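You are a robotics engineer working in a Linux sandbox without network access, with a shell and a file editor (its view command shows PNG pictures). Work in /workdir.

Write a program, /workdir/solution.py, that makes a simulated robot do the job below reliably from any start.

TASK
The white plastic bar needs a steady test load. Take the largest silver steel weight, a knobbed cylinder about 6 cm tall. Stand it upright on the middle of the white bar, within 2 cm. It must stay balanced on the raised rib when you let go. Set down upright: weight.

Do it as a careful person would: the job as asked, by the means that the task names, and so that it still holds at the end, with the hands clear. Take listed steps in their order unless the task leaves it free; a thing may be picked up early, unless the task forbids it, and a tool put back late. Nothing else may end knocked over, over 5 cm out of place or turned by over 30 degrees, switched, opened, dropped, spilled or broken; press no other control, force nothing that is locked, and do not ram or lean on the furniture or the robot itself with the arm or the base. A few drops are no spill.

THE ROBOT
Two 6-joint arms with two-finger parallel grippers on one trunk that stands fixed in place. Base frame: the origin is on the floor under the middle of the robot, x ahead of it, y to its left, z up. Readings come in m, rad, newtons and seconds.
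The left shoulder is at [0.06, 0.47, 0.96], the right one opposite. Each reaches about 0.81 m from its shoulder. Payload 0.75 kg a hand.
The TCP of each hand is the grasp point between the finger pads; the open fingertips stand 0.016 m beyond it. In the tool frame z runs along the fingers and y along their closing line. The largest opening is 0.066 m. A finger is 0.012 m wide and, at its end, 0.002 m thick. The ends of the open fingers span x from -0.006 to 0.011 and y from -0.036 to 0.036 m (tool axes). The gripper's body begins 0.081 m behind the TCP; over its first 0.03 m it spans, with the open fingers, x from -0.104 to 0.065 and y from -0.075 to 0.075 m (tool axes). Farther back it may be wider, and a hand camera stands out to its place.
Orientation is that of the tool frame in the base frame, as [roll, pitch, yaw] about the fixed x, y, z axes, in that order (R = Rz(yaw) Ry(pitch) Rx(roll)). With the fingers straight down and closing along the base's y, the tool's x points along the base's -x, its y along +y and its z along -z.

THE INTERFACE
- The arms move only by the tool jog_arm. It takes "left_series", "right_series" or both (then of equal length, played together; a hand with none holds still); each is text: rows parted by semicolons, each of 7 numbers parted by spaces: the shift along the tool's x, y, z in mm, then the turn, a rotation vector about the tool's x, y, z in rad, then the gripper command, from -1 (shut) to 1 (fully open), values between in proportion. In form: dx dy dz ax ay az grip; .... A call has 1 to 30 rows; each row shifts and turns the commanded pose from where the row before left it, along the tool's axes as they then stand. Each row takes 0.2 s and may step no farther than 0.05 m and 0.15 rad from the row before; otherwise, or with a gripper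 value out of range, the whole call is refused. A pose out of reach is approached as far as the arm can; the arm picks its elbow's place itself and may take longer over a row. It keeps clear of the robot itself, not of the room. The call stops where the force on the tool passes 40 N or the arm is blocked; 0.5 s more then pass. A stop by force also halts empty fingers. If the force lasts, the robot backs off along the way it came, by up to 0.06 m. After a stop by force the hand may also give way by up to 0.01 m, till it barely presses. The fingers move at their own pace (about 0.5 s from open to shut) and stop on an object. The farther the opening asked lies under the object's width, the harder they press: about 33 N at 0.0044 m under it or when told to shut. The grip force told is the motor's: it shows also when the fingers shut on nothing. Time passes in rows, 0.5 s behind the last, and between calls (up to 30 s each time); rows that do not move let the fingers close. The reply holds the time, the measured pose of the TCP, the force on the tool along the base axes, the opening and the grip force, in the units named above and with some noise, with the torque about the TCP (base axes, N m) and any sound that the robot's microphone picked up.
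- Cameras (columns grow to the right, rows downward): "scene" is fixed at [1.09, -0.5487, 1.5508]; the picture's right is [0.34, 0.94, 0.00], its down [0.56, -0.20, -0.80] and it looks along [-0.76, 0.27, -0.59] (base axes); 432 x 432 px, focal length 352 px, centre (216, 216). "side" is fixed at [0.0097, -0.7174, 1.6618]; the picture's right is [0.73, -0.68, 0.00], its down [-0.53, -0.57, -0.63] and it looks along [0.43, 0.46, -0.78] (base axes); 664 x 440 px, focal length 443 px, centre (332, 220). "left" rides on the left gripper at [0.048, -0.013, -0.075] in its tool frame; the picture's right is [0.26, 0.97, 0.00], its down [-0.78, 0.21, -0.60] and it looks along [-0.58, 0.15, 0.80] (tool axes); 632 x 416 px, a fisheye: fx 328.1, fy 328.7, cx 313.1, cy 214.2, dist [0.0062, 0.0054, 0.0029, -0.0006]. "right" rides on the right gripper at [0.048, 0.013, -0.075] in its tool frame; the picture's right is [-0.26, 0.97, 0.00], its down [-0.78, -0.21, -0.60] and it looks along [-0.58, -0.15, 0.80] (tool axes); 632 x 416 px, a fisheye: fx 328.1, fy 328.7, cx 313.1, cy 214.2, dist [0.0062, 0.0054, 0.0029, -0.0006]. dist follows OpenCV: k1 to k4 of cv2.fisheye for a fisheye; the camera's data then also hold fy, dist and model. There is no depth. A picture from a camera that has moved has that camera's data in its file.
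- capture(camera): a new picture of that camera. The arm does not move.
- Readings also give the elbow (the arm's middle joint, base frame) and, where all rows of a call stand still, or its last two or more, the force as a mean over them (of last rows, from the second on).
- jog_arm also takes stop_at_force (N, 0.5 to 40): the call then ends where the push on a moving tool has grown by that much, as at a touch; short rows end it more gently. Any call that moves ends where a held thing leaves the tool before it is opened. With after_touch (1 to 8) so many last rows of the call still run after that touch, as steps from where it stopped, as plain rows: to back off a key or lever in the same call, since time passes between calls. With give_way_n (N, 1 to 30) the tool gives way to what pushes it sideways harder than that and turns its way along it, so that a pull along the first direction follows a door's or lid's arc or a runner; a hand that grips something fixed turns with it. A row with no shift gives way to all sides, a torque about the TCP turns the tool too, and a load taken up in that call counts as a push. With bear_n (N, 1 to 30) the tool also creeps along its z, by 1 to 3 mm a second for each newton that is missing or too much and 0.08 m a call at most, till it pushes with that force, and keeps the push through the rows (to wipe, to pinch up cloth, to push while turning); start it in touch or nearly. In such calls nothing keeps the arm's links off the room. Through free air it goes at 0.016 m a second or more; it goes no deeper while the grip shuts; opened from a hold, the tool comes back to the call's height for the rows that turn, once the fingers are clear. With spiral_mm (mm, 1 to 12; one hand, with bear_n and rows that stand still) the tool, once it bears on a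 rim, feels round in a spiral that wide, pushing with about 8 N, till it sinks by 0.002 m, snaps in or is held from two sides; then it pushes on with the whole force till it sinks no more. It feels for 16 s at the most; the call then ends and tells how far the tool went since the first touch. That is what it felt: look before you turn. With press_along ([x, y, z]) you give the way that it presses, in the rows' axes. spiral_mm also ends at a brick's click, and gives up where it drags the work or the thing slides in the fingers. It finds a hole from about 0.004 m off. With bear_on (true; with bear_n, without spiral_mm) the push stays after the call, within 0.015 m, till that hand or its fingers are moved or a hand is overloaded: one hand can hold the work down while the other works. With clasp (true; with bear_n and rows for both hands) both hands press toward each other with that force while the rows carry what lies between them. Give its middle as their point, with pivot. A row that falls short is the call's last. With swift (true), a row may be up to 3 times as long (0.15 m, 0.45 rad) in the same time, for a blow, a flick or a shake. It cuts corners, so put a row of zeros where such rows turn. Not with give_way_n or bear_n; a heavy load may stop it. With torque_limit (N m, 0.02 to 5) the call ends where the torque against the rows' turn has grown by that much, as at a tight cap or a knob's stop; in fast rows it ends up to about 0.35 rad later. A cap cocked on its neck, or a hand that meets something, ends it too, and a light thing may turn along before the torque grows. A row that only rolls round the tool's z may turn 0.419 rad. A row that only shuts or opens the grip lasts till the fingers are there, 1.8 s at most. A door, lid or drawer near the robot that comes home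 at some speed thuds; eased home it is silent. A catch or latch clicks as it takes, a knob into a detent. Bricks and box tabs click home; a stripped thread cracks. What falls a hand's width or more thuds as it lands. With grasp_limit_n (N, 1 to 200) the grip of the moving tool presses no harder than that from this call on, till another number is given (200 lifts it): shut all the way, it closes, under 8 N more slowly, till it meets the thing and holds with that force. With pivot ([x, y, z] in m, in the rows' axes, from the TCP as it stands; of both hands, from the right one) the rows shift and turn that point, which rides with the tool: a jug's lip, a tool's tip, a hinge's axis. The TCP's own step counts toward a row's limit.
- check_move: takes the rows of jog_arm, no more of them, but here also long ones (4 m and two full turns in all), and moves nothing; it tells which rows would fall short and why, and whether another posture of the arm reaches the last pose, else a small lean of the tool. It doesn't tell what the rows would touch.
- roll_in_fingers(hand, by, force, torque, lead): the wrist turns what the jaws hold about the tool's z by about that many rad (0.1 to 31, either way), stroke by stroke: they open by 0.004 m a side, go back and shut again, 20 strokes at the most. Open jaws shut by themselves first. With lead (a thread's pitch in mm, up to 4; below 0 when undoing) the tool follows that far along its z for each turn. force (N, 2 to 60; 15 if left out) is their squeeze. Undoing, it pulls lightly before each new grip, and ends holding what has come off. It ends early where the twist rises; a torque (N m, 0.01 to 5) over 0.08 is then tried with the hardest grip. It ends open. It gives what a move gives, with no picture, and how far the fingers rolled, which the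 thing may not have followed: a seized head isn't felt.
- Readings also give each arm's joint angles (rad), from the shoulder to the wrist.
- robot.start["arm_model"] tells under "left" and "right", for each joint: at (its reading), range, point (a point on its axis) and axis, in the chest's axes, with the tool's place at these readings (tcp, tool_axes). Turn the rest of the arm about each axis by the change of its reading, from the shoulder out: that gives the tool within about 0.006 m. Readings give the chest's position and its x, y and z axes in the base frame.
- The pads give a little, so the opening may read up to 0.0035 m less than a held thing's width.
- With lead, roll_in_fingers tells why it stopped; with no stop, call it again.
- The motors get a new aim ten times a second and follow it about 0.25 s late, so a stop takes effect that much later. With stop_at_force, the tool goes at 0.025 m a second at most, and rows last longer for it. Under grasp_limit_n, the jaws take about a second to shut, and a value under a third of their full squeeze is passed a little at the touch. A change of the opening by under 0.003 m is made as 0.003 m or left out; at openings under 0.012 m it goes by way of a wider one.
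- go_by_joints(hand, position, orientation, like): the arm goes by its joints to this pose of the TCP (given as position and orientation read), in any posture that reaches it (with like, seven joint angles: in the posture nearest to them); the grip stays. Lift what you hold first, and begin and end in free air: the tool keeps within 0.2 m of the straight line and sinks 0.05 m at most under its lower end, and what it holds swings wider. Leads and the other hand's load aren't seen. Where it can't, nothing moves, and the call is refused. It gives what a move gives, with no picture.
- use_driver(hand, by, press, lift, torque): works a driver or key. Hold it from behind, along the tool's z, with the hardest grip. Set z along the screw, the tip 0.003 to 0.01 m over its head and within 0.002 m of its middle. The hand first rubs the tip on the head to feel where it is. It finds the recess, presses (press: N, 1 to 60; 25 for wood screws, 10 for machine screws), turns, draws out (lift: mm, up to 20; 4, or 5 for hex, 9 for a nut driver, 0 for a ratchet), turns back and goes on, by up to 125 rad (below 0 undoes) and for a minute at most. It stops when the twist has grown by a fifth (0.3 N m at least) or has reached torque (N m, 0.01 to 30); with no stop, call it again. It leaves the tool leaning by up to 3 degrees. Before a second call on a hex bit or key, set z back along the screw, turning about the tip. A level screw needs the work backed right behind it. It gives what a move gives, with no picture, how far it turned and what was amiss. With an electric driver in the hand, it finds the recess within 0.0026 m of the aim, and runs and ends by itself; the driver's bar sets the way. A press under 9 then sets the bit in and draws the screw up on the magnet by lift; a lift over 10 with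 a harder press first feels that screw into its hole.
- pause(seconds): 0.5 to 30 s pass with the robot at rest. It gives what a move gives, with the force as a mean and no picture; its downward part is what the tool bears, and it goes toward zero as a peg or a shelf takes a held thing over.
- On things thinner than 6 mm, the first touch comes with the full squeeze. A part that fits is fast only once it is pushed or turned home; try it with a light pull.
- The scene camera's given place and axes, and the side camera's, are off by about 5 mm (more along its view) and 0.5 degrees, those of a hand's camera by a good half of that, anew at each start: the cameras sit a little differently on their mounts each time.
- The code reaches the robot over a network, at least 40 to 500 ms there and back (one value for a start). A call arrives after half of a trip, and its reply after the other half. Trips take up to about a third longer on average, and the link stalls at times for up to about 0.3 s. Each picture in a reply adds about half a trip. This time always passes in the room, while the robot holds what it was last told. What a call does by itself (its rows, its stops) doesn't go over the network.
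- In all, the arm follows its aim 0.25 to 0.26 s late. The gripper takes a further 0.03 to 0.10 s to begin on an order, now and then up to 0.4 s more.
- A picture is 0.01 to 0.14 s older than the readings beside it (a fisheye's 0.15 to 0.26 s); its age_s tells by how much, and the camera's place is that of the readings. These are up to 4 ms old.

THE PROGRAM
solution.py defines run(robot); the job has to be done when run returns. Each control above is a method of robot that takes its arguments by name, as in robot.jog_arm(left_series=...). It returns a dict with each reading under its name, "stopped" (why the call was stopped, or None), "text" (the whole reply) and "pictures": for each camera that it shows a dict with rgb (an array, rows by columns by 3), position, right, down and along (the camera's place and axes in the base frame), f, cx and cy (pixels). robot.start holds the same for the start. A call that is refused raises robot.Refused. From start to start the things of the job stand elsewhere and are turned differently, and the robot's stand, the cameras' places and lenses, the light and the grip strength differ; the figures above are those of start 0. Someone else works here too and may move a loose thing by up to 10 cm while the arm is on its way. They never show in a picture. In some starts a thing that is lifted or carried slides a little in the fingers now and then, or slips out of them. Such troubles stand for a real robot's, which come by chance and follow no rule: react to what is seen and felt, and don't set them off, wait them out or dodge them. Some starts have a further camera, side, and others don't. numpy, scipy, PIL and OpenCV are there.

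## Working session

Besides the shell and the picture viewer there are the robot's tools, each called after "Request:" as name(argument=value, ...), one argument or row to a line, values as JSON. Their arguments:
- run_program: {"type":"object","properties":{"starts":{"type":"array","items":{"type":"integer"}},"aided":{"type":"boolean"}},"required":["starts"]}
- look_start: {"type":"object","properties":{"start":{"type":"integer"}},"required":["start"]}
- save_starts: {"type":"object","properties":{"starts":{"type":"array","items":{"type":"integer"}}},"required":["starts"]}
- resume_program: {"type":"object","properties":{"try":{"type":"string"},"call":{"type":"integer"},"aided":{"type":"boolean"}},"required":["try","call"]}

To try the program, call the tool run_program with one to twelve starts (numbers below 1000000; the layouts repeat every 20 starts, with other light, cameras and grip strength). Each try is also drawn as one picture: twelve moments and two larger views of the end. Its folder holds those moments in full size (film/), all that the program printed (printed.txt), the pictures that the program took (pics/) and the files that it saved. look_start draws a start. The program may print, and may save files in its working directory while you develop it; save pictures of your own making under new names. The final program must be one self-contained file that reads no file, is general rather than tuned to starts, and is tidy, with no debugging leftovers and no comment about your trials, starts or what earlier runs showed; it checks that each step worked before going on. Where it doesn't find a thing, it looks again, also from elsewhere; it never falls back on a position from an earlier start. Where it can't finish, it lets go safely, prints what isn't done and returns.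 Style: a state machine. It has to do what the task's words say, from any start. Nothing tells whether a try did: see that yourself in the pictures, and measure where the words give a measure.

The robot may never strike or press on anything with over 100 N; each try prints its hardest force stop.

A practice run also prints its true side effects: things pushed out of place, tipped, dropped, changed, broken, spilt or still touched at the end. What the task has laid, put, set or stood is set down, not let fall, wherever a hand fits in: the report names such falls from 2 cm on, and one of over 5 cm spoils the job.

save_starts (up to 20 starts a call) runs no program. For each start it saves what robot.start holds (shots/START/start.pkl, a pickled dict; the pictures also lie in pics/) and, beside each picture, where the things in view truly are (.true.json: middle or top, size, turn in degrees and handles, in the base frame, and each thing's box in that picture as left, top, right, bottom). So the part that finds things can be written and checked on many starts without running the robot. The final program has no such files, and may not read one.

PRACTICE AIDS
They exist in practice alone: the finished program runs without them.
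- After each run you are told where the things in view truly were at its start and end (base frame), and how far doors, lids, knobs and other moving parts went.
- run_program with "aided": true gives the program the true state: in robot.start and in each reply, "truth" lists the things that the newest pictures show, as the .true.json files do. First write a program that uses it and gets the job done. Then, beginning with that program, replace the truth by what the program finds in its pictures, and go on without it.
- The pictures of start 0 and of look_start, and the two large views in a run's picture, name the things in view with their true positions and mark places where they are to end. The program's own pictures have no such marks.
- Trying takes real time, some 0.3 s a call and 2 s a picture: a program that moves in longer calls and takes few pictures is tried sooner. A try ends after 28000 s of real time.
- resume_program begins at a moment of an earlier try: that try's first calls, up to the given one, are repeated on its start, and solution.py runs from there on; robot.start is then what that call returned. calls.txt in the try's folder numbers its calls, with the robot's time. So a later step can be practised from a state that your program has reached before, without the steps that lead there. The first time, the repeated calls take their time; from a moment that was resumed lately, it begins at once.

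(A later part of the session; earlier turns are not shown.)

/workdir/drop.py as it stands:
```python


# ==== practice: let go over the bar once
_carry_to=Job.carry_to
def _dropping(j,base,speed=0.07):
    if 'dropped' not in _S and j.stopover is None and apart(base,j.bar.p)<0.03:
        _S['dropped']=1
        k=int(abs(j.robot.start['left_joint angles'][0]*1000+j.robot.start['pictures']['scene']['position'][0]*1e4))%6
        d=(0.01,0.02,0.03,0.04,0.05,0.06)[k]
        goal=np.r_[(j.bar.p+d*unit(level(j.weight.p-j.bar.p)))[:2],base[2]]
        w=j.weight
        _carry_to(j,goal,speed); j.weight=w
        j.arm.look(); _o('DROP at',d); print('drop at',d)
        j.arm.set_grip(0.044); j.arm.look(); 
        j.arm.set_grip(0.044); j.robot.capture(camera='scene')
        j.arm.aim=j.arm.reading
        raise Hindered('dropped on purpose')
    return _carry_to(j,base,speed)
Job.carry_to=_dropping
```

View /workdir/v/q6.png

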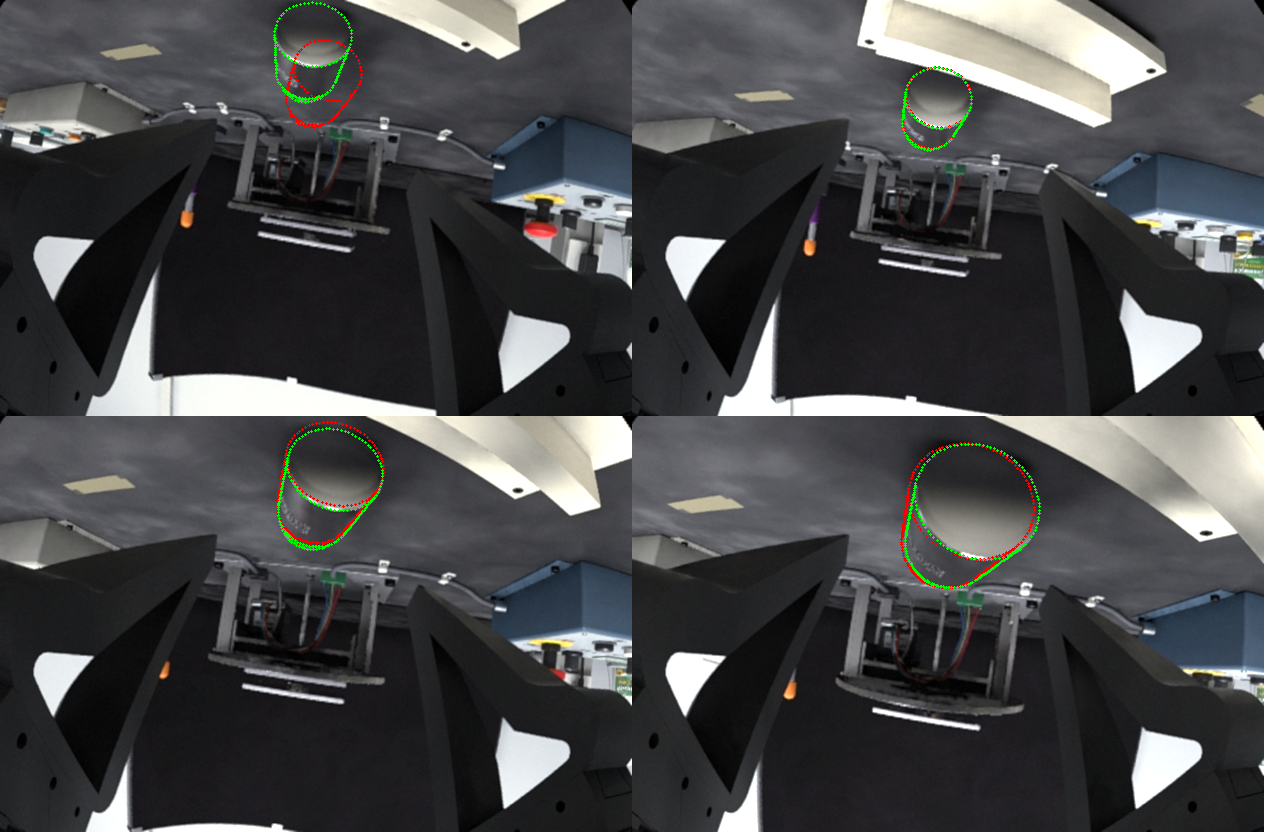

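```bash
cd /workdir && wc -l vis.py job.py tail.py drop.py build.sh && cat build.sh && cat vis.py
```

```text
  519 vis.py
  785 job.py
   74 tail.py
   19 drop.py
    4 build.sh
 1401 total
#!/bin/sh
cd /workdir; cat vis.py job.py > src.py
if [ "$1" = final ]; then cp src.py solution.py; elif [ -n "$1" ]; then cat src.py tail.py $1.py > solution.py; else cat src.py tail.py > solution.py; fi
python3 -c "import solution"
"""Stands the largest steel test weight upright on the middle of the white bar's rib.

Both things are found by fitting their outlines to the pictures. The arms are soft and their readings are
off, so every fine move is steered by what the hand's camera shows. The job itself is the state machine Job.
"""
import collections
import contextlib
import enum
import itertools

import cv2
import numpy as np
from scipy.spatial.transform import Rotation

UP = np.array([0.0, 0.0, 1.0])
BENCH_Z = 0.80                              # height of the bench top; the fits allow for some centimetres
WORK_AREA = ((0.20, 0.85), (-0.75, 0.75))   # x and y range in which things are sought


# ---------------------------------------------------------------- geometry

def unit(v):
    return v / np.maximum(np.linalg.norm(v, axis=-1, keepdims=True), 1e-12)


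def apart(a, b):
    """The level distance between two points."""
    return float(np.linalg.norm((a - b)[:2]))


def wrapped(angle):
    return (angle + np.pi) % (2 * np.pi) - np.pi


def level(v):
    return v * [1.0, 1.0, 0.0]


def turn(rotvec):
    return Rotation.from_rotvec(rotvec).as_matrix()


def rotvec_of(matrix):
    return Rotation.from_matrix(matrix).as_rotvec()


def angle_between(a, b):
    return float(np.arccos(np.clip(unit(a) @ unit(b), -1, 1)))


def swing(a, b):
    """The smallest rotation that takes direction a to direction b."""
    return turn(unit(np.cross(a, b)) * angle_between(a, b))


def ring(radius, z, count, phase=0.0):
    """Points on a level circle, and the circle's direction at each."""
    t = phase + np.arange(count) * 2 * np.pi / max(count, 1)
    return np.c_[radius * np.cos(t), radius * np.sin(t), np.full(count, z)], np.c_[-np.sin(t), np.cos(t), 0 * t]


def slab(start, way, low, high):
    """Where rays enter and leave the range from low to high."""
    way = np.where(np.abs(way) < 1e-9, 1e-9, way)
    a, b = (low - start) / way, (high - start) / way
    return np.minimum(a, b), np.maximum(a, b)


class Pose:
    """A frame: its origin p and its axes, the columns of R."""

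    def __init__(self, p, R=None):
        self.p = np.array(p, float)
        self.R = np.eye(3) if R is None else np.array(R, float)

    @property
    def axis(self):
        return self.R[:, 2]

    def out(self, points):
        return points @ self.R.T + self.p

    def into(self, points):
        return (points - self.p) @ self.R

    def __matmul__(self, other):
        return Pose(self.out(other.p), self.R @ other.R)

    def inverse(self):
        return Pose(-self.p @ self.R, self.R.T)

    def shifted(self, by):
        return Pose(self.p + by, self.R)

    def turned(self, matrix, about):
        return Pose(about + matrix @ (self.p - about), matrix @ self.R)


# ---------------------------------------------------------------- the two things
# Each has its origin in the middle of its underside and z upward.

class Weight:
    """The large knobbed cylinder."""

    RADIUS, HEIGHT = 0.019, 0.062
    SIZE, CONTRAST, MIDDLE = 0.038, 2.5, np.array([0.0, 0.0, 0.03])
    RIMS = ((0.019, 0.0005), (0.019, 0.047), (0.018, 0.048), (0.01025, 0.048),
            (0.0161, 0.0559), (0.0167, 0.0593))                                      # radius, height
    WALLS = ((0.019, 0.0005, 0.047), (0.01025, 0.048, 0.0559), (0.0163, 0.0559, 0.0593))  # radius, from, to
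    SOLIDS = WALLS + ((0.018, 0.0, 0.048), (0.0117, 0.0593, 0.0607))
    TOP = np.vstack([ring(radius, 0.062, 8)[0] for radius in (0.005, 0.011)])
    AROUND = np.vstack([ring(radius, 0.0, 20)[0] for radius in (0.028, 0.038)])
    BRIGHTER = 1.5

    @classmethod
    def lowest(cls, pose):
        """The height of its lowest point."""
        return pose.p[2] + cls.HEIGHT * min(pose.axis[2], 0.0) - cls.RADIUS * np.linalg.norm(level(pose.axis))

    @classmethod
    def hides(cls, points, eye, margin):
        way = eye - points
        a = (way[:, :2] ** 2).sum(1) + 1e-12
        b = (points[:, :2] * way[:, :2]).sum(1)
        hidden = np.zeros(len(points), bool)
        for radius, low, high in cls.SOLIDS:
            half = np.sqrt(np.maximum(b * b - a * ((points[:, :2] ** 2).sum(1) - (radius + margin) ** 2), 0))
            near, far = slab(points[:, 2], way[:, 2], low - margin, high + margin)
            hidden |= np.maximum(np.maximum(near, (-b - half) / a), 0) < np.minimum(far, (-b + half) / a)
        return hidden

    @classmethod
    def edges(cls, eye, spacing):
        facing = np.arctan2(eye[1], eye[0])
        parts = [ring(radius, z, int(2 * np.pi * radius / spacing), facing) for radius, z in cls.RIMS]
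        for radius, low, high in cls.WALLS:
            limb = np.arccos(min(1.0, radius / max(np.hypot(eye[0], eye[1]), 1e-6)))
            z = np.arange(low + spacing / 2, high, spacing)[:, None]
            for t in (facing - limb, facing + limb):
                parts.append((ring(radius, 0.0, 1, t)[0] + z * UP, np.tile(UP, (len(z), 1))))
        return np.vstack([p for p, _ in parts]), np.vstack([w for _, w in parts])

    @classmethod
    def colour_match(cls, view, pose, others):
        """Near 1 where the surface is plain grey, as steel that mirrors a grey room is."""
        skin = np.vstack([ring(cls.RADIUS, z, 16)[0] for z in (0.008, 0.018, 0.028, 0.038)] + [cls.TOP])
        colours = view.colours(cls, pose, skin, others)
        if len(colours) < 8:
            return 0.0
        tint = np.ptp(colours / view.cast, axis=1) / (colours.mean(1) + 25)
        return float(np.clip(1.6 - 4.0 * tint.mean(), 0, 1))


class FallenWeight(Weight):
    """The weight on its side, with x upward."""

    TOP = np.array([[0.019 * np.cos(t), 0.019 * np.sin(t), z] for t in (-0.5, 0.0, 0.5) for z in (0.01, 0.025, 0.04)])
    AROUND = ring(1.0, 1.0, 32)[0][:, ::-1] * [-0.019, 0.04, 0.055] + Weight.MIDDLE


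class UpturnedWeight(Weight):
    """The weight on its knob."""

    TOP, AROUND = Weight.TOP - Weight.HEIGHT * UP, Weight.AROUND + Weight.HEIGHT * UP


class Bar:
    """The white bar: a plate on four black screws, with a rib along x."""

    HEIGHT, RIB_HALF_WIDTH = 0.037, 0.006
    SIZE, CONTRAST, MIDDLE = 0.068, 8.0, np.array([0.0, 0.0, 0.02])
    SOLIDS = np.array([[[-0.0595, -0.03375, 0.0092], [0.0595, 0.03375, 0.0187]],
                       [[-0.0508, -RIB_HALF_WIDTH, 0.0187], [0.0508, RIB_HALF_WIDTH, HEIGHT]]])
    LEDGES = ((-0.027, 0.0187), (0.0, HEIGHT), (0.027, 0.0187))     # y and z of where the weight can stand
    SCREWS = np.array([[i * 0.0543, j * 0.0285, 0.0187] for i in (-1, 1) for j in (-1, 1)])
    TOP = np.array([[x, y, z] for x in np.linspace(-0.046, 0.046, 9) for y, z in (
        (-0.029, 0.019), (-0.018, 0.019), (0.0, 0.037), (0.018, 0.019), (0.029, 0.019))])
    AROUND = ring(1.0, 0.0, 32)[0] * [0.092, 0.066, 0.0]
    BRIGHTER = 2.4

    @classmethod
    def distance(cls, pose, points):
        """From the bar to the nearest of these points."""
        points = pose.into(points).reshape(-1, 1, 3)
        return float(np.linalg.norm(points - np.clip(points, cls.SOLIDS[:, 0], cls.SOLIDS[:, 1]), axis=2).min())

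    @classmethod
    def hides(cls, points, eye, margin):
        hidden = np.zeros(len(points), bool)
        for low, high in cls.SOLIDS:
            near, far = slab(points, eye - points, low - margin, high + margin)
            hidden |= np.maximum(near.max(1), 0) < far.min(1)
        return hidden

    @classmethod
    def edges(cls, eye, spacing):
        head, around = ring(0.002, 0.0, int(np.clip(0.025 / spacing, 2, 10)))
        parts = [(screw + head, around) for screw in cls.SCREWS]
        for low, high in cls.SOLIDS:
            for axis in range(3):
                count = max(1, int((high[axis] - low[axis]) / spacing))
                along = low[axis] + (np.arange(count) + 0.5) / count * (high[axis] - low[axis])
                for one, other in ((low, low), (low, high), (high, low), (high, high)):
                    line = np.empty((count, 3))
                    line[:, axis], line[:, axis - 1], line[:, axis - 2] = along, one[axis - 1], other[axis - 2]
                    parts.append((line, np.tile(np.eye(3)[axis], (count, 1))))
        return np.vstack([p for p, _ in parts]), np.vstack([w for _, w in parts])

    @classmethod
    def colour_match(cls, view, pose, others):
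        """Near 1 where the upper faces are white: all over, or in part if other things may shade them."""
        colours = view.colours(cls, pose, cls.TOP, others)
        if len(colours) < 3:
            return 0.0
        light = (colours / view.cast).min(1)
        white = np.mean(light > max(0.55 * np.percentile(light, 90), 100))
        return float(min(white * (5 if others else 1), 1.0))


# ---------------------------------------------------------------- pictures

class View:
    """One picture with its camera."""

    PAD = 120

    def __init__(self, picture):
        self.rgb = picture["rgb"].astype(np.float32)
        axes = np.c_[picture["right"], picture["down"], picture["along"]]
        self.camera = Pose(picture["position"], Rotation.from_matrix(axes).as_matrix())
        self.focal = np.array([picture["f"], picture.get("fy", picture["f"])])
        self.centre = np.array([picture["cx"], picture["cy"]]) - 0.5
        self.dist = list(picture["dist"]) if picture.get("model") == "fisheye" else None
        self.on_hand = self.dist is not None    # only the hands carry fisheyes; their poses are less sure
        self.grey = cv2.GaussianBlur(self.rgb.mean(2), (0, 0), 0.6)
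        usual = np.median(self.rgb[::4, ::4].reshape(-1, 3), axis=0) + 1
        self.cast = usual / usual.mean()
        self.free = np.zeros(self.grey.shape, np.uint8)
        self.free[3:-3, 3:-3] = 1
        self.fields = {}

    def mask_fingers(self, tool, opening):
        """Leaves out the pixels that the hand's own fingers cover."""
        for side in (-1, 1):
            tip, root = ([[x, side * (opening / 2 + y), z] for x in xs for y in (0.0005, thick)]
                         for xs, thick, z in (((-0.005, 0.007), 0.003, 0.016), ((-0.025, 0.02), 0.035, -0.05)))
            sections = [np.array(tip) * (1 - t) + np.array(root) * t for t in np.linspace(0, 1, 6)]
            for pair in zip(sections, sections[1:]):
                pixels = np.round(self.project(tool.out(np.vstack(pair)))).astype(np.int32)
                cv2.fillConvexPoly(self.free, cv2.convexHull(pixels), 0)

    def project(self, points):
        q = self.camera.into(points)
        if self.dist is None:
            return q[..., :2] / np.maximum(q[..., 2:], 1e-3) * self.focal + self.centre
        off = np.maximum(np.hypot(q[..., 0], q[..., 1]), 1e-9)
        angle = np.minimum(np.arctan2(off, q[..., 2]), 1.6)
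        bent = angle * np.polyval(self.dist[::-1] + [1.0], angle * angle)
        return q[..., :2] * (bent / off)[..., None] * self.focal + self.centre

    def rays(self, pixels):
        xy = (pixels - self.centre) / self.focal
        if self.dist is None:
            return unit(np.c_[xy, np.ones(len(xy))]) @ self.camera.R.T
        angle = bent = np.maximum(np.linalg.norm(xy, axis=1), 1e-9)
        for _ in range(5):
            angle = bent / np.polyval(self.dist[::-1] + [1.0], angle * angle)
        return np.c_[xy * (np.sin(angle) / bent)[:, None], np.cos(angle)] @ self.camera.R.T

    def pixel_size(self, point):
        return max(np.linalg.norm(point - self.camera.p), 0.05) / self.focal[0]

    @staticmethod
    def sample(image, pixels, mode=cv2.INTER_LINEAR):
        shape = pixels.shape[:-1] + image.shape[2:]
        if not pixels.size:
            return np.zeros(shape, image.dtype)
        return cv2.remap(image, pixels.reshape(len(pixels), -1, 2).astype(np.float32), None, mode).reshape(shape)

    def sees(self, pixels):
        return self.sample(self.free, pixels, cv2.INTER_NEAREST) > 0

    def unhidden(self, model, pose, points, others):
        shown = ~model.hides(points, pose.into(self.camera.p), -0.0003)
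        for other, place in others:
            shown &= ~other.hides(place.into(pose.out(points)), place.into(self.camera.p), 0.001)
        return shown

    def colours(self, model, pose, points, others):
        pixels = self.project(pose.out(points[self.unhidden(model, pose, points, others)]))
        return self.sample(self.rgb, pixels[self.sees(pixels)])

    def outline(self, model, pose, spacing=4.0, others=()):
        """The model's visible edge points, their pixels, and the direction across the edge at each."""
        points, ways = model.edges(pose.into(self.camera.p), spacing * self.pixel_size(pose.p))
        shown = self.unhidden(model, pose, points, others)
        points, ways = pose.out(points[shown]), ways[shown] @ pose.R.T
        pixels = self.project(points)
        along = self.project(points + 1e-4 * ways) - pixels
        return points, pixels, unit(along[:, ::-1] * [-1, 1])

    def field(self, shrink, contrast):
        """The edge directions of the shrunk picture as doubled angles, so that their sign doesn't count."""
        if (shrink, contrast) not in self.fields:
            grey = cv2.GaussianBlur(self.grey, (0, 0), 0.5 * shrink)[::shrink, ::shrink]
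            gx, gy = (cv2.Sobel(grey, cv2.CV_32F, *order, scale=1 / 8) for order in ((1, 0), (0, 1)))
            gain = self.free[::shrink, ::shrink] / (gx * gx + gy * gy + contrast ** 2)
            both = np.dstack([(gx * gx - gy * gy) * gain, 2 * gx * gy * gain])
            self.fields[shrink, contrast] = np.pad(both, ((self.PAD,) * 2, (self.PAD,) * 2, (0, 0)))
        return self.fields[shrink, contrast]

    def nearest_edges(self, pixels, normals, reach, length):
        """For each outline pixel: how far off the likeliest edge lies, and how clear it is (0 to 1)."""
        steps = np.arange(-np.ceil(2 * reach) - 2, np.ceil(2 * reach) + 2.1, 0.5)
        across = pixels[:, None] + steps[:, None] * normals[:, None]
        along = (normals[:, ::-1] * [-1, 1])[:, None]
        profile = sum(self.sample(self.grey, across + k * along) for k in np.linspace(-length, length, 5)) / 5
        slope = np.abs(profile[:, 3:] - profile[:, :-3])
        before, here, after = slope[:, :-2], slope[:, 1:-1], slope[:, 2:]
        offset = steps[2:-3] + 0.25 + 0.25 * (after - before) / np.maximum(2 * here - before - after, 1e-3)
        clearness = here ** 2 / (here ** 2 + 12.0) * ((here >= before) & (here > after))
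        merit = clearness * here ** 0.3 * np.exp(-0.5 * (offset / reach) ** 2)
        best = np.arange(len(pixels)), merit.argmax(1)
        return np.clip(offset[best], -3 * reach, 3 * reach), clearness[best]


# ---------------------------------------------------------------- finding things in a picture

class Match:
    """A pose of a model, how well the picture bears it out (0 to 1), and the share of it that is in view."""

    def __init__(self, pose, score=0.0, seen=0.0):
        self.pose, self.score, self.seen = pose, score, seen
        self.doubt = 0.005      # of its place, as far as the camera's own place is unsure


def best_of(matches, fallback=None):
    return max(matches, key=lambda m: m.score, default=Match(fallback))


def shares(pixels, normals):
    """Weights for outline points such that edges which fall on each other in the picture count once."""
    between = pixels[:, None] - pixels
    across = (between * normals[:, None]).sum(2) ** 2
    along = (between ** 2).sum(2) - across
    return 1 / (np.exp(-across / 4.5 - along / 18) * (normals @ normals.T) ** 2 + 1e-9).sum(1)


def fit(view, model, pose, anchor, slack, others=()):
    """Pulls the model's outline onto the picture's edges. The pose is tied to anchor by slack (m, rad)."""
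    stiffness = np.repeat(np.array(slack, float) ** -2, 3)
    length = np.clip(0.05 * model.SIZE / view.pixel_size(pose.p), 1.5, 3.0)
    for reach in (4, 3, 2, 2, 1.5, 1, 1):
        points, pixels, normals = view.outline(model, pose, others=others)
        seen = view.sees(pixels)
        if seen.sum() < 12:
            return Match(pose)
        points, pixels, normals = points[seen], pixels[seen], normals[seen]
        offset, clearness = view.nearest_edges(pixels, normals, reach, length)
        middle = pose.out(model.MIDDLE)
        motions = np.array([np.broadcast_to(a, points.shape) for a in np.eye(3)]
                           + [np.cross(a, points - middle) for a in np.eye(3)])
        jacobian = ((view.project(points + 1e-5 * motions) - pixels) * normals).sum(2).T / 1e-5
        strayed = np.r_[middle - anchor.out(model.MIDDLE), rotvec_of(pose.R @ anchor.R.T)]
        step = np.zeros(6)
        for _ in range(4):
            trust = clearness / (1 + ((offset - jacobian @ step) / (0.6 * reach)) ** 2) ** 2
            step = np.linalg.solve(jacobian.T @ (jacobian * trust[:, None]) + np.diag(stiffness),
                                   jacobian.T @ (trust * offset) - stiffness * strayed)
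        pose = pose.turned(turn(step[3:]), middle).shifted(step[:3])
    share = shares(pixels, normals)
    on_edges = np.sum(share * clearness * np.exp(-0.5 * ((offset - jacobian @ step) / 0.7) ** 2)) / (share.sum() + 3)
    return Match(pose, float(on_edges) * model.colour_match(view, pose, others), float(seen.mean()))


def slide(view, model, pose, reach, others=(), peaks=2):
    """Slides the model's outline over the picture by up to reach (m) and gives the best places."""
    pixel = view.pixel_size(pose.p)
    shrink = int(np.clip(round(model.SIZE / pixel / 35), 1, 6))
    span = int(np.clip(reach / pixel / shrink, 2, view.PAD // 2 - 1))
    _, pixels, normals = view.outline(model, pose, 2.5 * shrink, others)
    field = view.field(shrink, model.CONTRAST)
    cells = np.round(pixels / shrink).astype(int) + view.PAD - span
    inside = ((cells >= 0) & (cells + 2 * span < field.shape[1::-1])).all(1)
    seen = view.sees(pixels)
    if seen.sum() < 8:
        return []
    cells, (nx, ny) = cells[inside], normals[inside].T
    windows = np.lib.stride_tricks.sliding_window_view(field, (2 * span + 1, 2 * span + 1), (0, 1))
    score = np.einsum("nk,nkij->ij", np.c_[nx * nx - ny * ny, 2 * nx * ny].astype(np.float32),
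                      windows[cells[:, 1], cells[:, 0]]) / len(pixels)
    rows, columns = np.nonzero(score >= cv2.dilate(score, np.ones((3, 3))))
    middle = pixels[seen].mean(0)
    found = []
    for k in np.argsort(-score[rows, columns])[:peaks]:
        before, after = view.rays(np.array([middle, middle + shrink * (np.array([columns[k], rows[k]]) - span)]))
        moved = pose.turned(swing(before, after), view.camera.p)
        found.append(Match(Pose(moved.p, pose.R), float(score[rows[k], columns[k]])))
    return found


def distinct(matches, gap, count):
    """The best matches that lie some way apart from each other."""
    kept = []
    for match in sorted(matches, key=lambda m: -m.score):
        if all(np.linalg.norm(match.pose.p - k.pose.p) + 0.05 * np.linalg.norm(match.pose.R - k.pose.R) > gap
               for k in kept):
            kept.append(match)
            if len(kept) == count:
                break
    return kept


def track(view, model, guess, reach, lean, others=()):
    """Finds a thing that is known to about reach (m) and lean (rad)."""
    middle = guess.out(model.MIDDLE)
    sight, depth = unit(middle - view.camera.p), np.linalg.norm(middle - view.camera.p)
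    slack = (reach, lean)
    leans = [np.zeros(3)] + ([s * lean * a for a in np.eye(3) for s in (-1, 1)] if lean > 0.03 else [])
    depths = np.linspace(-reach, reach, 2 * int(np.ceil(reach / (0.04 * depth))) + 1)
    rough = [m for d in depths for r in leans
             for m in slide(view, model, guess.turned(turn(r), middle).shifted(d * sight), reach, others)]
    rough = [m for r in distinct(rough, 0.002, 8) for m in slide(view, model, r.pose, 0.0, others, 1)]
    best = best_of(fit(view, model, pose, guess, slack, others) for pose in [guess] + [m.pose for m in rough])
    dice = np.random.default_rng(0)
    for _ in range(8):
        shaken = best.pose.turned(turn(dice.normal(0, min(lean, 0.03), 3)), best.pose.out(model.MIDDLE))
        shaken = shaken.shifted(dice.normal(0, 3 * view.pixel_size(middle), 3))
        best = best_of([best, fit(view, model, shaken, guess, slack, others)])
    return best


def bench_spots(view, step, z):
    """Points of a grid over the bench that the picture shows from above."""
    (x0, x1), (y0, y1) = WORK_AREA
    spots = np.array([[x, y, z] for x in np.arange(x0, x1, step) for y in np.arange(y0, y1, step)])
    pixels = view.project(spots + 0.03 * UP)
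    height, width = view.grey.shape
    shown = ((pixels > 0) & (pixels < [width, height])).all(1)
    return spots[shown & (unit(view.camera.p - spots)[:, 2] > 0.2)]


def onto_level(view, model, pose, z):
    """The pose moved along the line of sight until its origin lies at height z."""
    sight = pose.out(model.MIDDLE) - view.camera.p
    return pose.shifted(sight * (z - pose.p[2]) / min(sight[2], -1e-3))


def bench_grey(view):
    """The brightness of the bare bench in this picture."""
    pixels = view.project(bench_spots(view, 0.02, BENCH_Z))
    greys = view.sample(view.grey, pixels[view.sees(pixels)])
    return float(np.median(greys if len(greys) else view.grey))


def stands_out(view, model, pose, bench):
    """Near 1 for a thing that has bare bench around it and a top that is brighter than the bench."""
    around, top = (view.colours(model, pose, points, ()).mean(1) for points in (model.AROUND, model.TOP))
    if len(around) < 6 or len(top) < 3:
        return 0.0
    bare = np.mean((np.abs(around - np.median(around)) < 0.3 * bench) & (around < 1.9 * bench))
    brighter = np.percentile(top, 70) / max(np.median(around), 10)
    return float(np.clip(0.3 + bare, 0, 1) * np.clip(brighter / model.BRIGHTER, 0, 1))


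def seek(view, model, seeds, reach, count=10):
    """Tries the model near each seed pose and gives the fitted matches, best first."""
    bench = bench_grey(view)
    rough = []
    for seed in seeds:
        for match in slide(view, model, seed, reach):
            match.pose = onto_level(view, model, match.pose, seed.p[2])
            if np.linalg.norm(match.pose.p - seed.p) < 1.5 * reach:
                match.score *= stands_out(view, model, match.pose, bench)
                rough.append(match)
    slack = (0.015, 0.07) if view.on_hand else (0.005, 0.015)
    fits = [fit(view, model, m.pose, m.pose, slack) for m in distinct(rough, 0.012, 2 * count)]
    if view.on_hand:
        fits = [track(view, model, m.pose, 0.012, 0.06) for m in distinct(fits, 0.03, 3)]
    for match in fits:
        match.score *= stands_out(view, model, match.pose, bench)
        match.doubt = slack[0]
    return distinct([m for m in fits if m.seen > 0.5], 0.03, count)


def levels(view):
    """Heights at which the bench may seem to lie in this picture."""
    return [BENCH_Z - 0.018, BENCH_Z, BENCH_Z + 0.018] if view.on_hand else [BENCH_Z]


def seek_weight(view):
    return seek(view, Weight, [Pose(spot) for z in levels(view) for spot in bench_spots(view, 0.045, z)], 0.035)


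def seek_fallen_weight(view, near):
    """Tries the weight on its side, turned every way, and on its knob, around the place where it was last seen."""
    turns = [turn(yaw * UP) @ turn([0.0, -np.pi / 2, 0.0]) for yaw in np.arange(16) * np.pi / 8]
    spots = [spot for z in levels(view) for spot in bench_spots(view, 0.05, z) if apart(spot, near) < 0.25]
    lying = [Pose(spot + Weight.RADIUS * UP - R @ Weight.MIDDLE, R) for spot in spots for R in turns]
    upturned = [Pose(spot + Weight.HEIGHT * UP, turn([np.pi, 0.0, 0.0])) for spot in spots]
    return seek(view, FallenWeight, lying, 0.035) + seek(view, UpturnedWeight, upturned, 0.035)


def seek_bar(view):
    """Tries the bar, turned every way, on each white patch of about its size."""
    light = cv2.GaussianBlur((view.rgb / view.cast).min(2), (0, 0), 1.0)
    patches = []
    for white in (110, 150, 190):
        _, _, stats, middles = cv2.connectedComponentsWithStats((light > white).astype(np.uint8))
        for area, ray in zip(stats[1:, cv2.CC_STAT_AREA], view.rays(middles[1:])):
            if ray[2] < -0.2:
                spot = view.camera.p + ray * (BENCH_Z + 0.02 - view.camera.p[2]) / ray[2]
                size = area * view.pixel_size(spot) ** 2 / (0.008 * -ray[2] + 0.002)
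                within = all(low < c < high for c, (low, high) in zip(spot, WORK_AREA))
                if within and 0.3 < size < 2.0 and all(np.linalg.norm(spot - p) > 0.015 for p in patches):
                    patches.append(spot)
    seeds = [onto_level(view, Bar, Pose(spot - Bar.MIDDLE, turn(yaw * UP)), z)
             for spot in patches for z in levels(view) for yaw in np.arange(18) * np.pi / 18]
    return seek(view, Bar, seeds, 0.025)
```

```bash
cd /workdir && sed -n 1,420p job.py
```

```text
def follow(view, model, guess, reach, others=()):
    """The pose of a thing that is within reach of the guess, or None if it is not there."""
    lean = 0.02 + 2 * reach
    if reach < 0.012:
        match = track(view, model, guess, reach, lean, others)
    else:
        starts = [guess] + [guess.shifted(by) for by in ring(0.6 * reach, 0.0, 4, np.pi / 4)[0]]
        match = best_of(track(view, model, start, 0.6 * reach, lean, others) for start in starts)
    strayed = match.pose.p - guess.p
    near = np.linalg.norm(strayed) < 0.006 + 1.5 * reach and abs(strayed[2]) < 0.006 + 0.7 * reach
    near = near and angle_between(match.pose.axis, guess.axis) < 0.05 + 1.5 * lean
    return match.pose if near and match.seen > 0.12 and match.score > min(0.34 + 4 * reach, 0.46) else None


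def seek_weight_on(view, bar):
    """Tries the weight on the rib and on the plate beside it, measured from the bar as this picture shows it."""
    shown = follow(view, Bar, bar, 0.02)
    if shown is None:
        return []
    seeds = [shown @ Pose([x, y, z]) for x in np.linspace(-0.048, 0.048, 7) for y, z in Bar.LEDGES]
    best = best_of(track(view, Weight, seed, 0.007, 0.02, [(Bar, shown)]) for seed in seeds)
    return [Match(bar @ shown.inverse() @ best.pose, best.score)] if best.seen > 0.5 else []


def fallen(pose):
    return pose.axis[2] < 0.5


def settling(pose):
    """The rotation that sets a thing's axis plumb, or level if the thing lies on its side."""
    return swing(pose.axis, level(pose.axis) if abs(pose.axis[2]) < 0.5 else pose.axis * UP)


def agreed(matches, last_seen):
    """The pose that several pictures bear out best together, or None. Far from the last one it takes more proof."""
    best, support = None, 0.12
    for match in matches:
        near = [m for m in matches
                if apart(m.pose.p, match.pose.p) < 0.03 and angle_between(m.pose.axis, match.pose.axis) < 0.5]
        votes = np.array([max(m.score - 0.36, 1e-3) for m in near])
        if last_seen is not None and apart(match.pose.p, last_seen.p) > 0.16:
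            votes *= 0.4
        if votes.sum() > support:
            trust = votes / [m.doubt ** 2 for m in near]
            best = Pose(np.average([m.pose.p for m in near], 0, trust), near[trust.argmax()].pose.R)
            support = votes.sum()
    return None if best is None else best.turned(settling(best), best.p)


def is_bare(views, spot, radius):
    """Whether some picture shows nothing but bench around the spot. Each view comes with the bench's grey."""
    disc = np.vstack([ring(r, 0.0, 16)[0] for r in np.linspace(0.15, 1.0, 6)])
    for view, bench in views:
        pixels = view.project(spot + disc * (radius + 0.025 * view.on_hand))
        greys = view.sample(view.grey, pixels)
        if view.sees(pixels).all() and np.ptp(greys) < 0.35 * bench and abs(greys.mean() - bench) < 0.25 * bench:
            return True
    return False


# ---------------------------------------------------------------- the arms

EASY_STRETCH = 0.485    # from shoulder to wrist; farther out the shoulder may hold the load but fail to lift it
FULL_STRETCH = 0.555    # nearer to a straight elbow, the joints' friction reads as a collision


class Hindered(Exception):
    """A move ended early."""


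class Arm:
    """One arm. Its joints are soft, so each move adds what is still missing to the commanded pose."""

    OPEN = 0.066
    BENDS = np.radians([10, 110])   # of the wrist; a straight one can't follow a path
    MOST_TWIST = 2.8                # of the two joints on either side of that bend
    SINKING_LAG = (-np.inf, 0.008)  # of the loaded shoulder below its command, when it is about to sink
    RISING_LAG = (0.036, 0.06)      # or to rise; more lag adds no strength

    def __init__(self, robot, side):
        self.robot, self.side = robot, side
        model = robot.start["arm_model"][side]
        chest = Pose(robot.start["chest position"], np.transpose(robot.start["chest axes"]))
        chain = chest.out(np.array([model["point"][1], model["point"][3], model["point"][5], model["tcp"]]))
        self.shoulder = chain[0]
        self.upper_arm, self.forearm, self.hand = np.linalg.norm(np.diff(chain, axis=0), axis=1)
        self.trim = np.eye(3)       # turns the orientation that is read into the one that the camera shows
        self.note(robot.start)
        self.aim, self.grip, self.home = self.reading, self.opening, self.joints
        self.wanted = self.aim.R    # the orientation that should be read

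    def note(self, reply):
        orientation = Rotation.from_euler("xyz", reply[self.side + "_orientation"]).as_matrix()
        self.reading = Pose(reply[self.side + "_position"], orientation)
        self.opening, self.squeeze = reply[self.side + "_grip_width"], reply[self.side + "_grip_force"]
        self.joints = list(reply[self.side + "_joint angles"])
        self.upthrust = reply[self.side + "_contact_force"][2]

    @property
    def pose(self):
        return Pose(self.reading.p, self.trim @ self.reading.R)

    @property
    def attitude(self):
        """The orientation that the hand is to keep."""
        return self.trim @ self.wanted

    @property
    def holds(self):
        return self.grip == 0 and self.squeeze > 3 and self.opening > 0.012

    def bearing(self, point):
        return np.arctan2(*(point - self.shoulder)[1::-1])

    def outward(self, point):
        return unit(level(point - self.shoulder))

    def place(self, bearing, reach, z):
        return np.r_[self.shoulder[:2] + reach * np.array([np.cos(bearing), np.sin(bearing)]), z]

    def sweep(self, start, end):
        """The rotation vector of the turn round the shoulder from one point to another."""
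        return wrapped(self.bearing(end) - self.bearing(start)) * UP

    def tool_at(self, point, pitch, swerve=0.0):
        """The fingers point away from the shoulder, pitch off straight down and swerve to the left."""
        heading = turn((self.bearing(point) + swerve) * UP)
        return Pose(point, heading @ turn([0.0, np.pi - pitch, 0.0]))

    def stretch(self, tool):
        """How far the wrist is from the shoulder at this pose."""
        return float(np.linalg.norm(tool.p - self.hand * tool.axis - self.shoulder))

    def links(self, tool):
        """The directions of the upper arm and the forearm at this pose, and of the elbow's axis."""
        line, stretch = unit(tool.p - self.hand * tool.axis - self.shoulder), self.stretch(tool)
        cosine = (stretch ** 2 + self.forearm ** 2 - self.upper_arm ** 2) / (2 * stretch * self.forearm)
        left = unit(np.cross(UP, line))
        forearm = turn(left * np.arccos(min(cosine, 1.0))) @ line
        return unit(stretch * line - self.forearm * forearm), forearm, left

    def elevation(self, tool):
        """Of the upper arm at this pose."""
        return np.arcsin(self.links(tool)[0][2])

    def wrist_allows(self, tool):
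        _, forearm, left = self.links(tool)
        wrist = np.array([np.cross(left, forearm), left, forearm]) @ tool.R
        twists = np.arctan2([wrist[1, 2], wrist[2, 1]], [wrist[0, 2], -wrist[2, 0]])
        return self.BENDS[0] < angle_between(forearm, tool.axis) < self.BENDS[1] and max(abs(twists)) < self.MOST_TWIST

    def path(self, start, end, step, twist):
        """Poses from start to end that sweep round the shoulder."""
        sweep = self.sweep(start.p, end.p)
        unswept = end.turned(turn(-sweep), self.shoulder)
        way, rest = unswept.p - start.p, rotvec_of(start.R.T @ unswept.R)
        length = np.linalg.norm(way) + np.linalg.norm(sweep) * apart(end.p, self.shoulder)
        count = int(max(length / step, (np.linalg.norm(rest) + np.linalg.norm(sweep)) / twist)) + 1
        return [Pose(start.p + t * way, start.R @ turn(t * rest)).turned(turn(t * sweep), self.shoulder)
                for t in np.arange(1, count + 1) / count]

    def accept(self, reply):
        self.note(reply)
        if reply["stopped"] or "out of reach" in reply["text"]:
            self.aim, self.wanted = self.reading, self.reading.R
            self.grip = 0.0 if self.holds else self.opening
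            raise Hindered(reply["stopped"] or "a pose is out of reach")

    def play(self, poses):
        for first in range(0, len(poses), 30):
            part, rows = poses[first:first + 30], []
            for before, pose in zip([self.aim] + part, part):
                change = before.inverse() @ pose
                row = [*(1000 * change.p), *rotvec_of(change.R), np.clip(2 * self.grip / self.OPEN - 1, -1, 1)]
                rows.append(" ".join(f"{number:.5f}" for number in row))
            reply = self.robot.jog_arm(**{self.side + "_series": ";".join(rows)})
            self.aim = part[-1]
            self.accept(reply)

    def take_up(self, goal):
        """The rotation of the command round the shoulder that takes up its play toward the goal."""
        rise = self.elevation(goal) - self.elevation(self.pose)
        lag = self.elevation(self.aim) - self.elevation(self.reading)
        if not self.holds or abs(rise) < 0.002:
            return np.eye(3)
        needed = np.clip(lag, *(self.RISING_LAG if rise > 0 else self.SINKING_LAG))
        return turn((lag - needed) * self.links(self.aim)[2])

    def move(self, goal, speed=0.08):
        if self.holds:
            speed = min(speed, 0.03 if max(self.stretch(goal), self.stretch(self.pose)) > EASY_STRETCH else 0.06)
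        self.wanted = self.trim.T @ goal.R
        start = self.aim.turned(self.take_up(goal), self.shoulder)
        lead = turn(self.sweep(self.reading.p, goal.p)) @ (start.p - self.reading.p)
        target = Pose(goal.p + lead, self.wanted @ self.reading.R.T @ start.R)
        self.play(self.path(self.aim, start, 0.025, 0.08) + self.path(start, target, 0.2 * speed, 0.08) + [target])

    def travel(self, goal):
        """A long move through free air. A wrist that has flipped or wound up is unwound on the way."""
        twist, bend, roll = self.joints[-3:]
        if bend > 0 and max(abs(twist), abs(roll)) < self.MOST_TWIST:
            self.move(goal, 0.18)
        else:
            orientation = Rotation.from_matrix(goal.R).as_euler("xyz").tolist()
            reply = self.robot.go_by_joints(hand=self.side, position=goal.p.tolist(), orientation=orientation,
                                            like=self.home)
            self.aim, self.wanted = goal, goal.R
            self.accept(reply)

    def shift(self, by, speed=0.08):
        self.move(Pose(self.reading.p + by, self.attitude), speed)

    def rise_to(self, height):
        for _ in range(5):
            if self.reading.p[2] < height - 0.004:
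                self.shift((height - self.reading.p[2] + 0.004) * UP)

    def rise_by(self, height):
        self.rise_to(self.reading.p[2] + height)

        self.grip = opening
        self.play([self.aim] * 4)

    def look(self):
        view = View(self.robot.capture(camera=self.side)["pictures"][self.side])
        view.camera = view.camera.turned(self.trim, self.reading.p)
        view.mask_fingers(self.pose, self.opening)
        return view

    def level_by(self, thing):
        """Trims the hand's orientation so that this thing rests on a level bench; gives the change of frame."""
        change = settling(thing)
        self.trim = change @ self.trim
        return Pose(np.zeros(3)).turned(change, self.reading.p)


# ---------------------------------------------------------------- planning

GRASP_HEIGHTS = (0.035, 0.043)  # of the fingers over the weight's underside; the higher one clears the bar's plate
CARRY_GAP = 0.014           # of the weight's underside over the bench or the rib
CROSSING = Bar.HEIGHT + 0.023   # its height until the rib is seen; a loaded hand hangs lower than it reads
TURNING_HEIGHT = 0.085      # of the fingers over the bench while they turn a fallen weight
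MOST_LEAN = 0.92            # of the hand at a fallen weight; with more, the gripper meets the bench
FIRST_DOUBT = 0.03          # how far a thing may seem out of place when a hand's camera first sees it
TRAVEL_Z = BENCH_Z + 0.20
BAR_ZONE = 0.11             # nearer to the bar's middle, a weight has to clear the rib
LIFT_MARGIN = 0.01          # of stretch: lifting is harder than setting down
HEELS = np.array([[0.065, 0.0, -0.09], [-0.104, 0.0, -0.09]])    # of the gripper's body, in the tool frame
GRIPPER = np.vstack([HEELS] + [[x, side * y, z] for side in (-1, 1) for x, y, z in (
    (0.011, 0.022, 0.016), (0.011, 0.036, 0.016), (-0.006, 0.036, 0.016), (0.015, 0.036, -0.01), (0.015, 0.05, -0.015),
    (-0.015, 0.05, -0.015), (0.02, 0.068, -0.05), (-0.025, 0.068, -0.05), (0.03, 0.075, -0.085))])
STATIONS = ((0.14, 0.07, 0.02), (0.055, 0.055, 0.006), (0.03, 0.03, 0.006),
            (0.014, 0.012, 0.005), (0.0, 0.0, 0.003))   # back from and above the grasp, and how exactly


def station(grasp, back, up):
    """A pose on the way in to a grasp."""
    return grasp.shifted(up * UP - back * level(grasp.axis))


def clears_bench(tool, bar):
    return tool.out(HEELS)[:, 2].min() > bar.p[2] + 0.015


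def strain_of(arm, grasp, onward, bar):
    """How hard it is to take the weight and go through the onward poses; infinite if the arm can't.

    It is the arm's largest stretch, with a surcharge where the open gripper comes near to the bar.
    """
    way_in = [station(grasp, back, up) for back, up, _ in STATIONS]
    stretch = max(map(arm.stretch, way_in + onward))
    if stretch > arm.upper_arm + arm.forearm - 0.02 or not all(map(arm.wrist_allows, way_in + onward)):
        return np.inf
    room = Bar.distance(bar, np.vstack([tool.out(GRIPPER) for tool in way_in]))
    surcharge = 0.08 * max(1 - room / 0.015, 0) ** 2
    return max(stretch, arm.stretch(grasp) + LIFT_MARGIN) + surcharge if clears_bench(grasp, bar) else np.inf


class Stance:
    """An arm and the way its hand is turned while it handles the upright weight."""

    def __init__(self, arm, pitch=0.0, swerve=0.0, height=0.035):
        self.arm, self.pitch, self.swerve, self.height = arm, pitch, swerve, height

    def tool(self, base):
        """The pose that grips a weight standing at base."""
        return self.arm.tool_at(base + self.height * UP, self.pitch, self.swerve)

    def grasp(self, weight):
        return self.tool(weight.p)

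    def strain(self, start, end, bar):
        carry_z = bar.p[2] + CROSSING
        onward = [self.tool(np.r_[(start + t * (end - start))[:2], carry_z]) for t in np.linspace(0, 1, 6)]
        last = self.tool(end)
        onward += [station(last, back, up) for back, up, _ in STATIONS]
        return strain_of(self.arm, self.tool(start), onward, bar)


def best_stance(arms, start, end, bar):
    """The easiest way to take the weight from start to end, and its strain."""
    cramped = apart(start, bar.p) < BAR_ZONE + 0.005
    swerves = np.radians([0, -12, 12, -20, 20] + [-35, 35] * cramped)
    choices = itertools.product(arms, np.radians(range(30, 51, 5)), swerves, GRASP_HEIGHTS[:1 + cramped])
    strains = {stance: stance.strain(start, end, bar) for stance in itertools.starmap(Stance, choices)}
    best = min(strains, key=lambda s: max(strains[s], 0.46) + 0.03 * (s.pitch + abs(s.swerve)) + s.height)
    return best, strains[best]


def best_relay(arms, start, bar, views):
    """The easiest way to a bare spot from which the bar is reached well: its stance, strain and spot."""
    relays = [(np.inf, None, np.inf, None)]
    for spot in bar.p + np.vstack([ring(radius, 0.0, 36)[0] for radius in (0.12, 0.15)]):
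        if apart(spot, start) < apart(bar.p, start) and is_bare(views, spot, 0.05):
            stance, there = best_stance(arms, start, spot, bar)
            strain = max(there, best_stance(arms, spot, bar.out(Bar.HEIGHT * UP), bar)[1])
            relays.append((max(strain, 0.47) + 0.1 * (apart(spot, start) + apart(spot, bar.p)), stance, strain, spot))
    return min(relays, key=lambda relay: relay[0])[1:]


class Righting:
    """A way to take the fallen weight to a spot near the shoulder.

    A hand that leans well over the knob stands it up there. Any other lays it down crosswise, so that the
    next grasp can lean that way. A weight that stands on its knob is first laid down, the knob toward heading.
    """

    def __init__(self, arm, lean, roll, flip, heading=None, spot=None, yaw=0.0):
        self.arm, self.lean, self.roll, self.flip, self.heading = arm, lean, roll, flip, heading
        self.spot, self.yaw = spot, yaw
        self.stands_up = lean > 0.6 and heading is None

    def knobward(self, weight):
        return unit(level(weight.axis)) if self.heading is None else self.heading

    def grasp(self, weight):
        along = self.knobward(weight)
        across = np.cross(UP, along)
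        down = np.c_[-along * self.flip, across * self.flip, -UP]
        leaning = turn(self.roll * along) @ turn(self.lean * across) @ down
        return Pose(weight.out(Weight.MIDDLE) - (0.006 + 0.012 * abs(self.roll)) * leaning[:, 2], leaning)

    def turning(self, weight):
        """The rotation that the weight is to make on its way to the spot."""
        rising = swing(weight.axis, UP if self.stands_up else self.knobward(weight))
        return turn(self.arm.sweep(weight.p, self.spot) + self.yaw * UP) @ rising

    def tools(self, weight):
        """The poses in which the weight is taken and, if the spot is chosen, in which it is left."""
        grasp = self.grasp(weight)
        if self.spot is None:
            return [grasp]
        height = Weight.MIDDLE[2] if self.stands_up else Weight.RADIUS + 0.004
        return [grasp, Pose(self.spot + height * UP, self.turning(weight) @ grasp.R)]

    def strain(self, weight, bar):
        grasp, *onward = self.tools(weight)
        if onward:
            lengthwise = abs(self.turning(weight) @ weight.axis @ self.arm.outward(self.spot))
            if lengthwise > 0.5 or not clears_bench(onward[0], bar):
                return np.inf
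            lifted = [Pose(np.r_[pose.p[:2], bar.p[2] + TURNING_HEIGHT], pose.R) for pose in (grasp, onward[0])]
            onward += self.arm.path(*lifted, 0.05, 0.2)
        return strain_of(self.arm, grasp, onward, bar)

    def cost(self, weight, bar, views):
        """Low for an easy reach, a short way and bare bench under the low parts of the gripper."""
        tools = self.tools(weight)
        heels = [heel for tool in tools for heel in tool.out(HEELS) if heel[2] < bar.p[2] + 0.08]
        unsure = sum(not is_bare(views, np.r_[heel[:2], bar.p[2]], 0.05) for heel in heels)
        return (max(self.strain(weight, bar), EASY_STRETCH) + 0.025 * unsure + 0.04 * (not self.stands_up)
                + 0.03 * abs(self.roll) + 0.005 * abs(self.yaw) + 0.05 * apart(tools[0].p, tools[-1].p))


def best_righting(arms, weight, bar, views):
    """The easiest way to deal with a fallen weight, and its strain."""
    if weight.axis[2] < -0.5:   # the hand's camera goes below, as from above it sees a mere disc
        choices = itertools.product(arms, np.radians([50]), [0.0], [-1], ring(1.0, 0.0, 16)[0])
    else:
        choices = itertools.product(arms, np.radians(range(-50, 51, 10)), (0.0, -0.2, 0.2), (1, -1))
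    grasps = [way for way in itertools.starmap(Righting, choices) if abs(way.lean) + abs(way.roll) < MOST_LEAN]
    ways = []
    for first in sorted(grasps, key=lambda way: way.cost(weight, bar, views))[:6]:
        spots = [first.arm.place(bearing, reach, bar.p[2])
                 for reach in (0.33, 0.38, 0.43) for bearing in np.arange(-1.2, 1.3, 0.15)]
        spots = [spot for spot in spots if apart(spot, bar.p) > 0.18 and is_bare(views, spot, 0.06)]
        ways += [Righting(first.arm, first.lean, first.roll, first.flip, first.heading, spot, yaw)
                 for spot in sorted(spots, key=lambda spot: apart(spot, weight.p))[:8]
                 for yaw in np.radians(range(-120, 121, 30))]
    best = min(ways, key=lambda way: way.cost(weight, bar, views), default=None)
    return best, np.inf if best is None else best.strain(weight, bar)


# ---------------------------------------------------------------- the job

class State(enum.Enum):
    SURVEY = "find the weight and the bar"
    PLAN = "choose an arm"
    APPROACH = "bring the fingers round the weight"
    GRASP = "grip the weight"
    CARRY = "carry the weight"
    ALIGN = "bring the weight over the bar"
    LOWER = "lower the weight onto the rib"
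    RELEASE = "let go of the weight"
    CHECK = "see that the weight stays on the rib"
    TURN_UP = "turn the fallen weight"
    PUT_BACK = "take the weight away from the bar"
    SET_ASIDE = "set the weight down on the bench"
    RECOVER = "get the hand clear"
    DONE = "done"
    GIVE_UP = "give up"


class Job:
    """The state machine: each state is the method of its name, which gives the next state."""

    VISITS = 16     # to any one state, at the most
```

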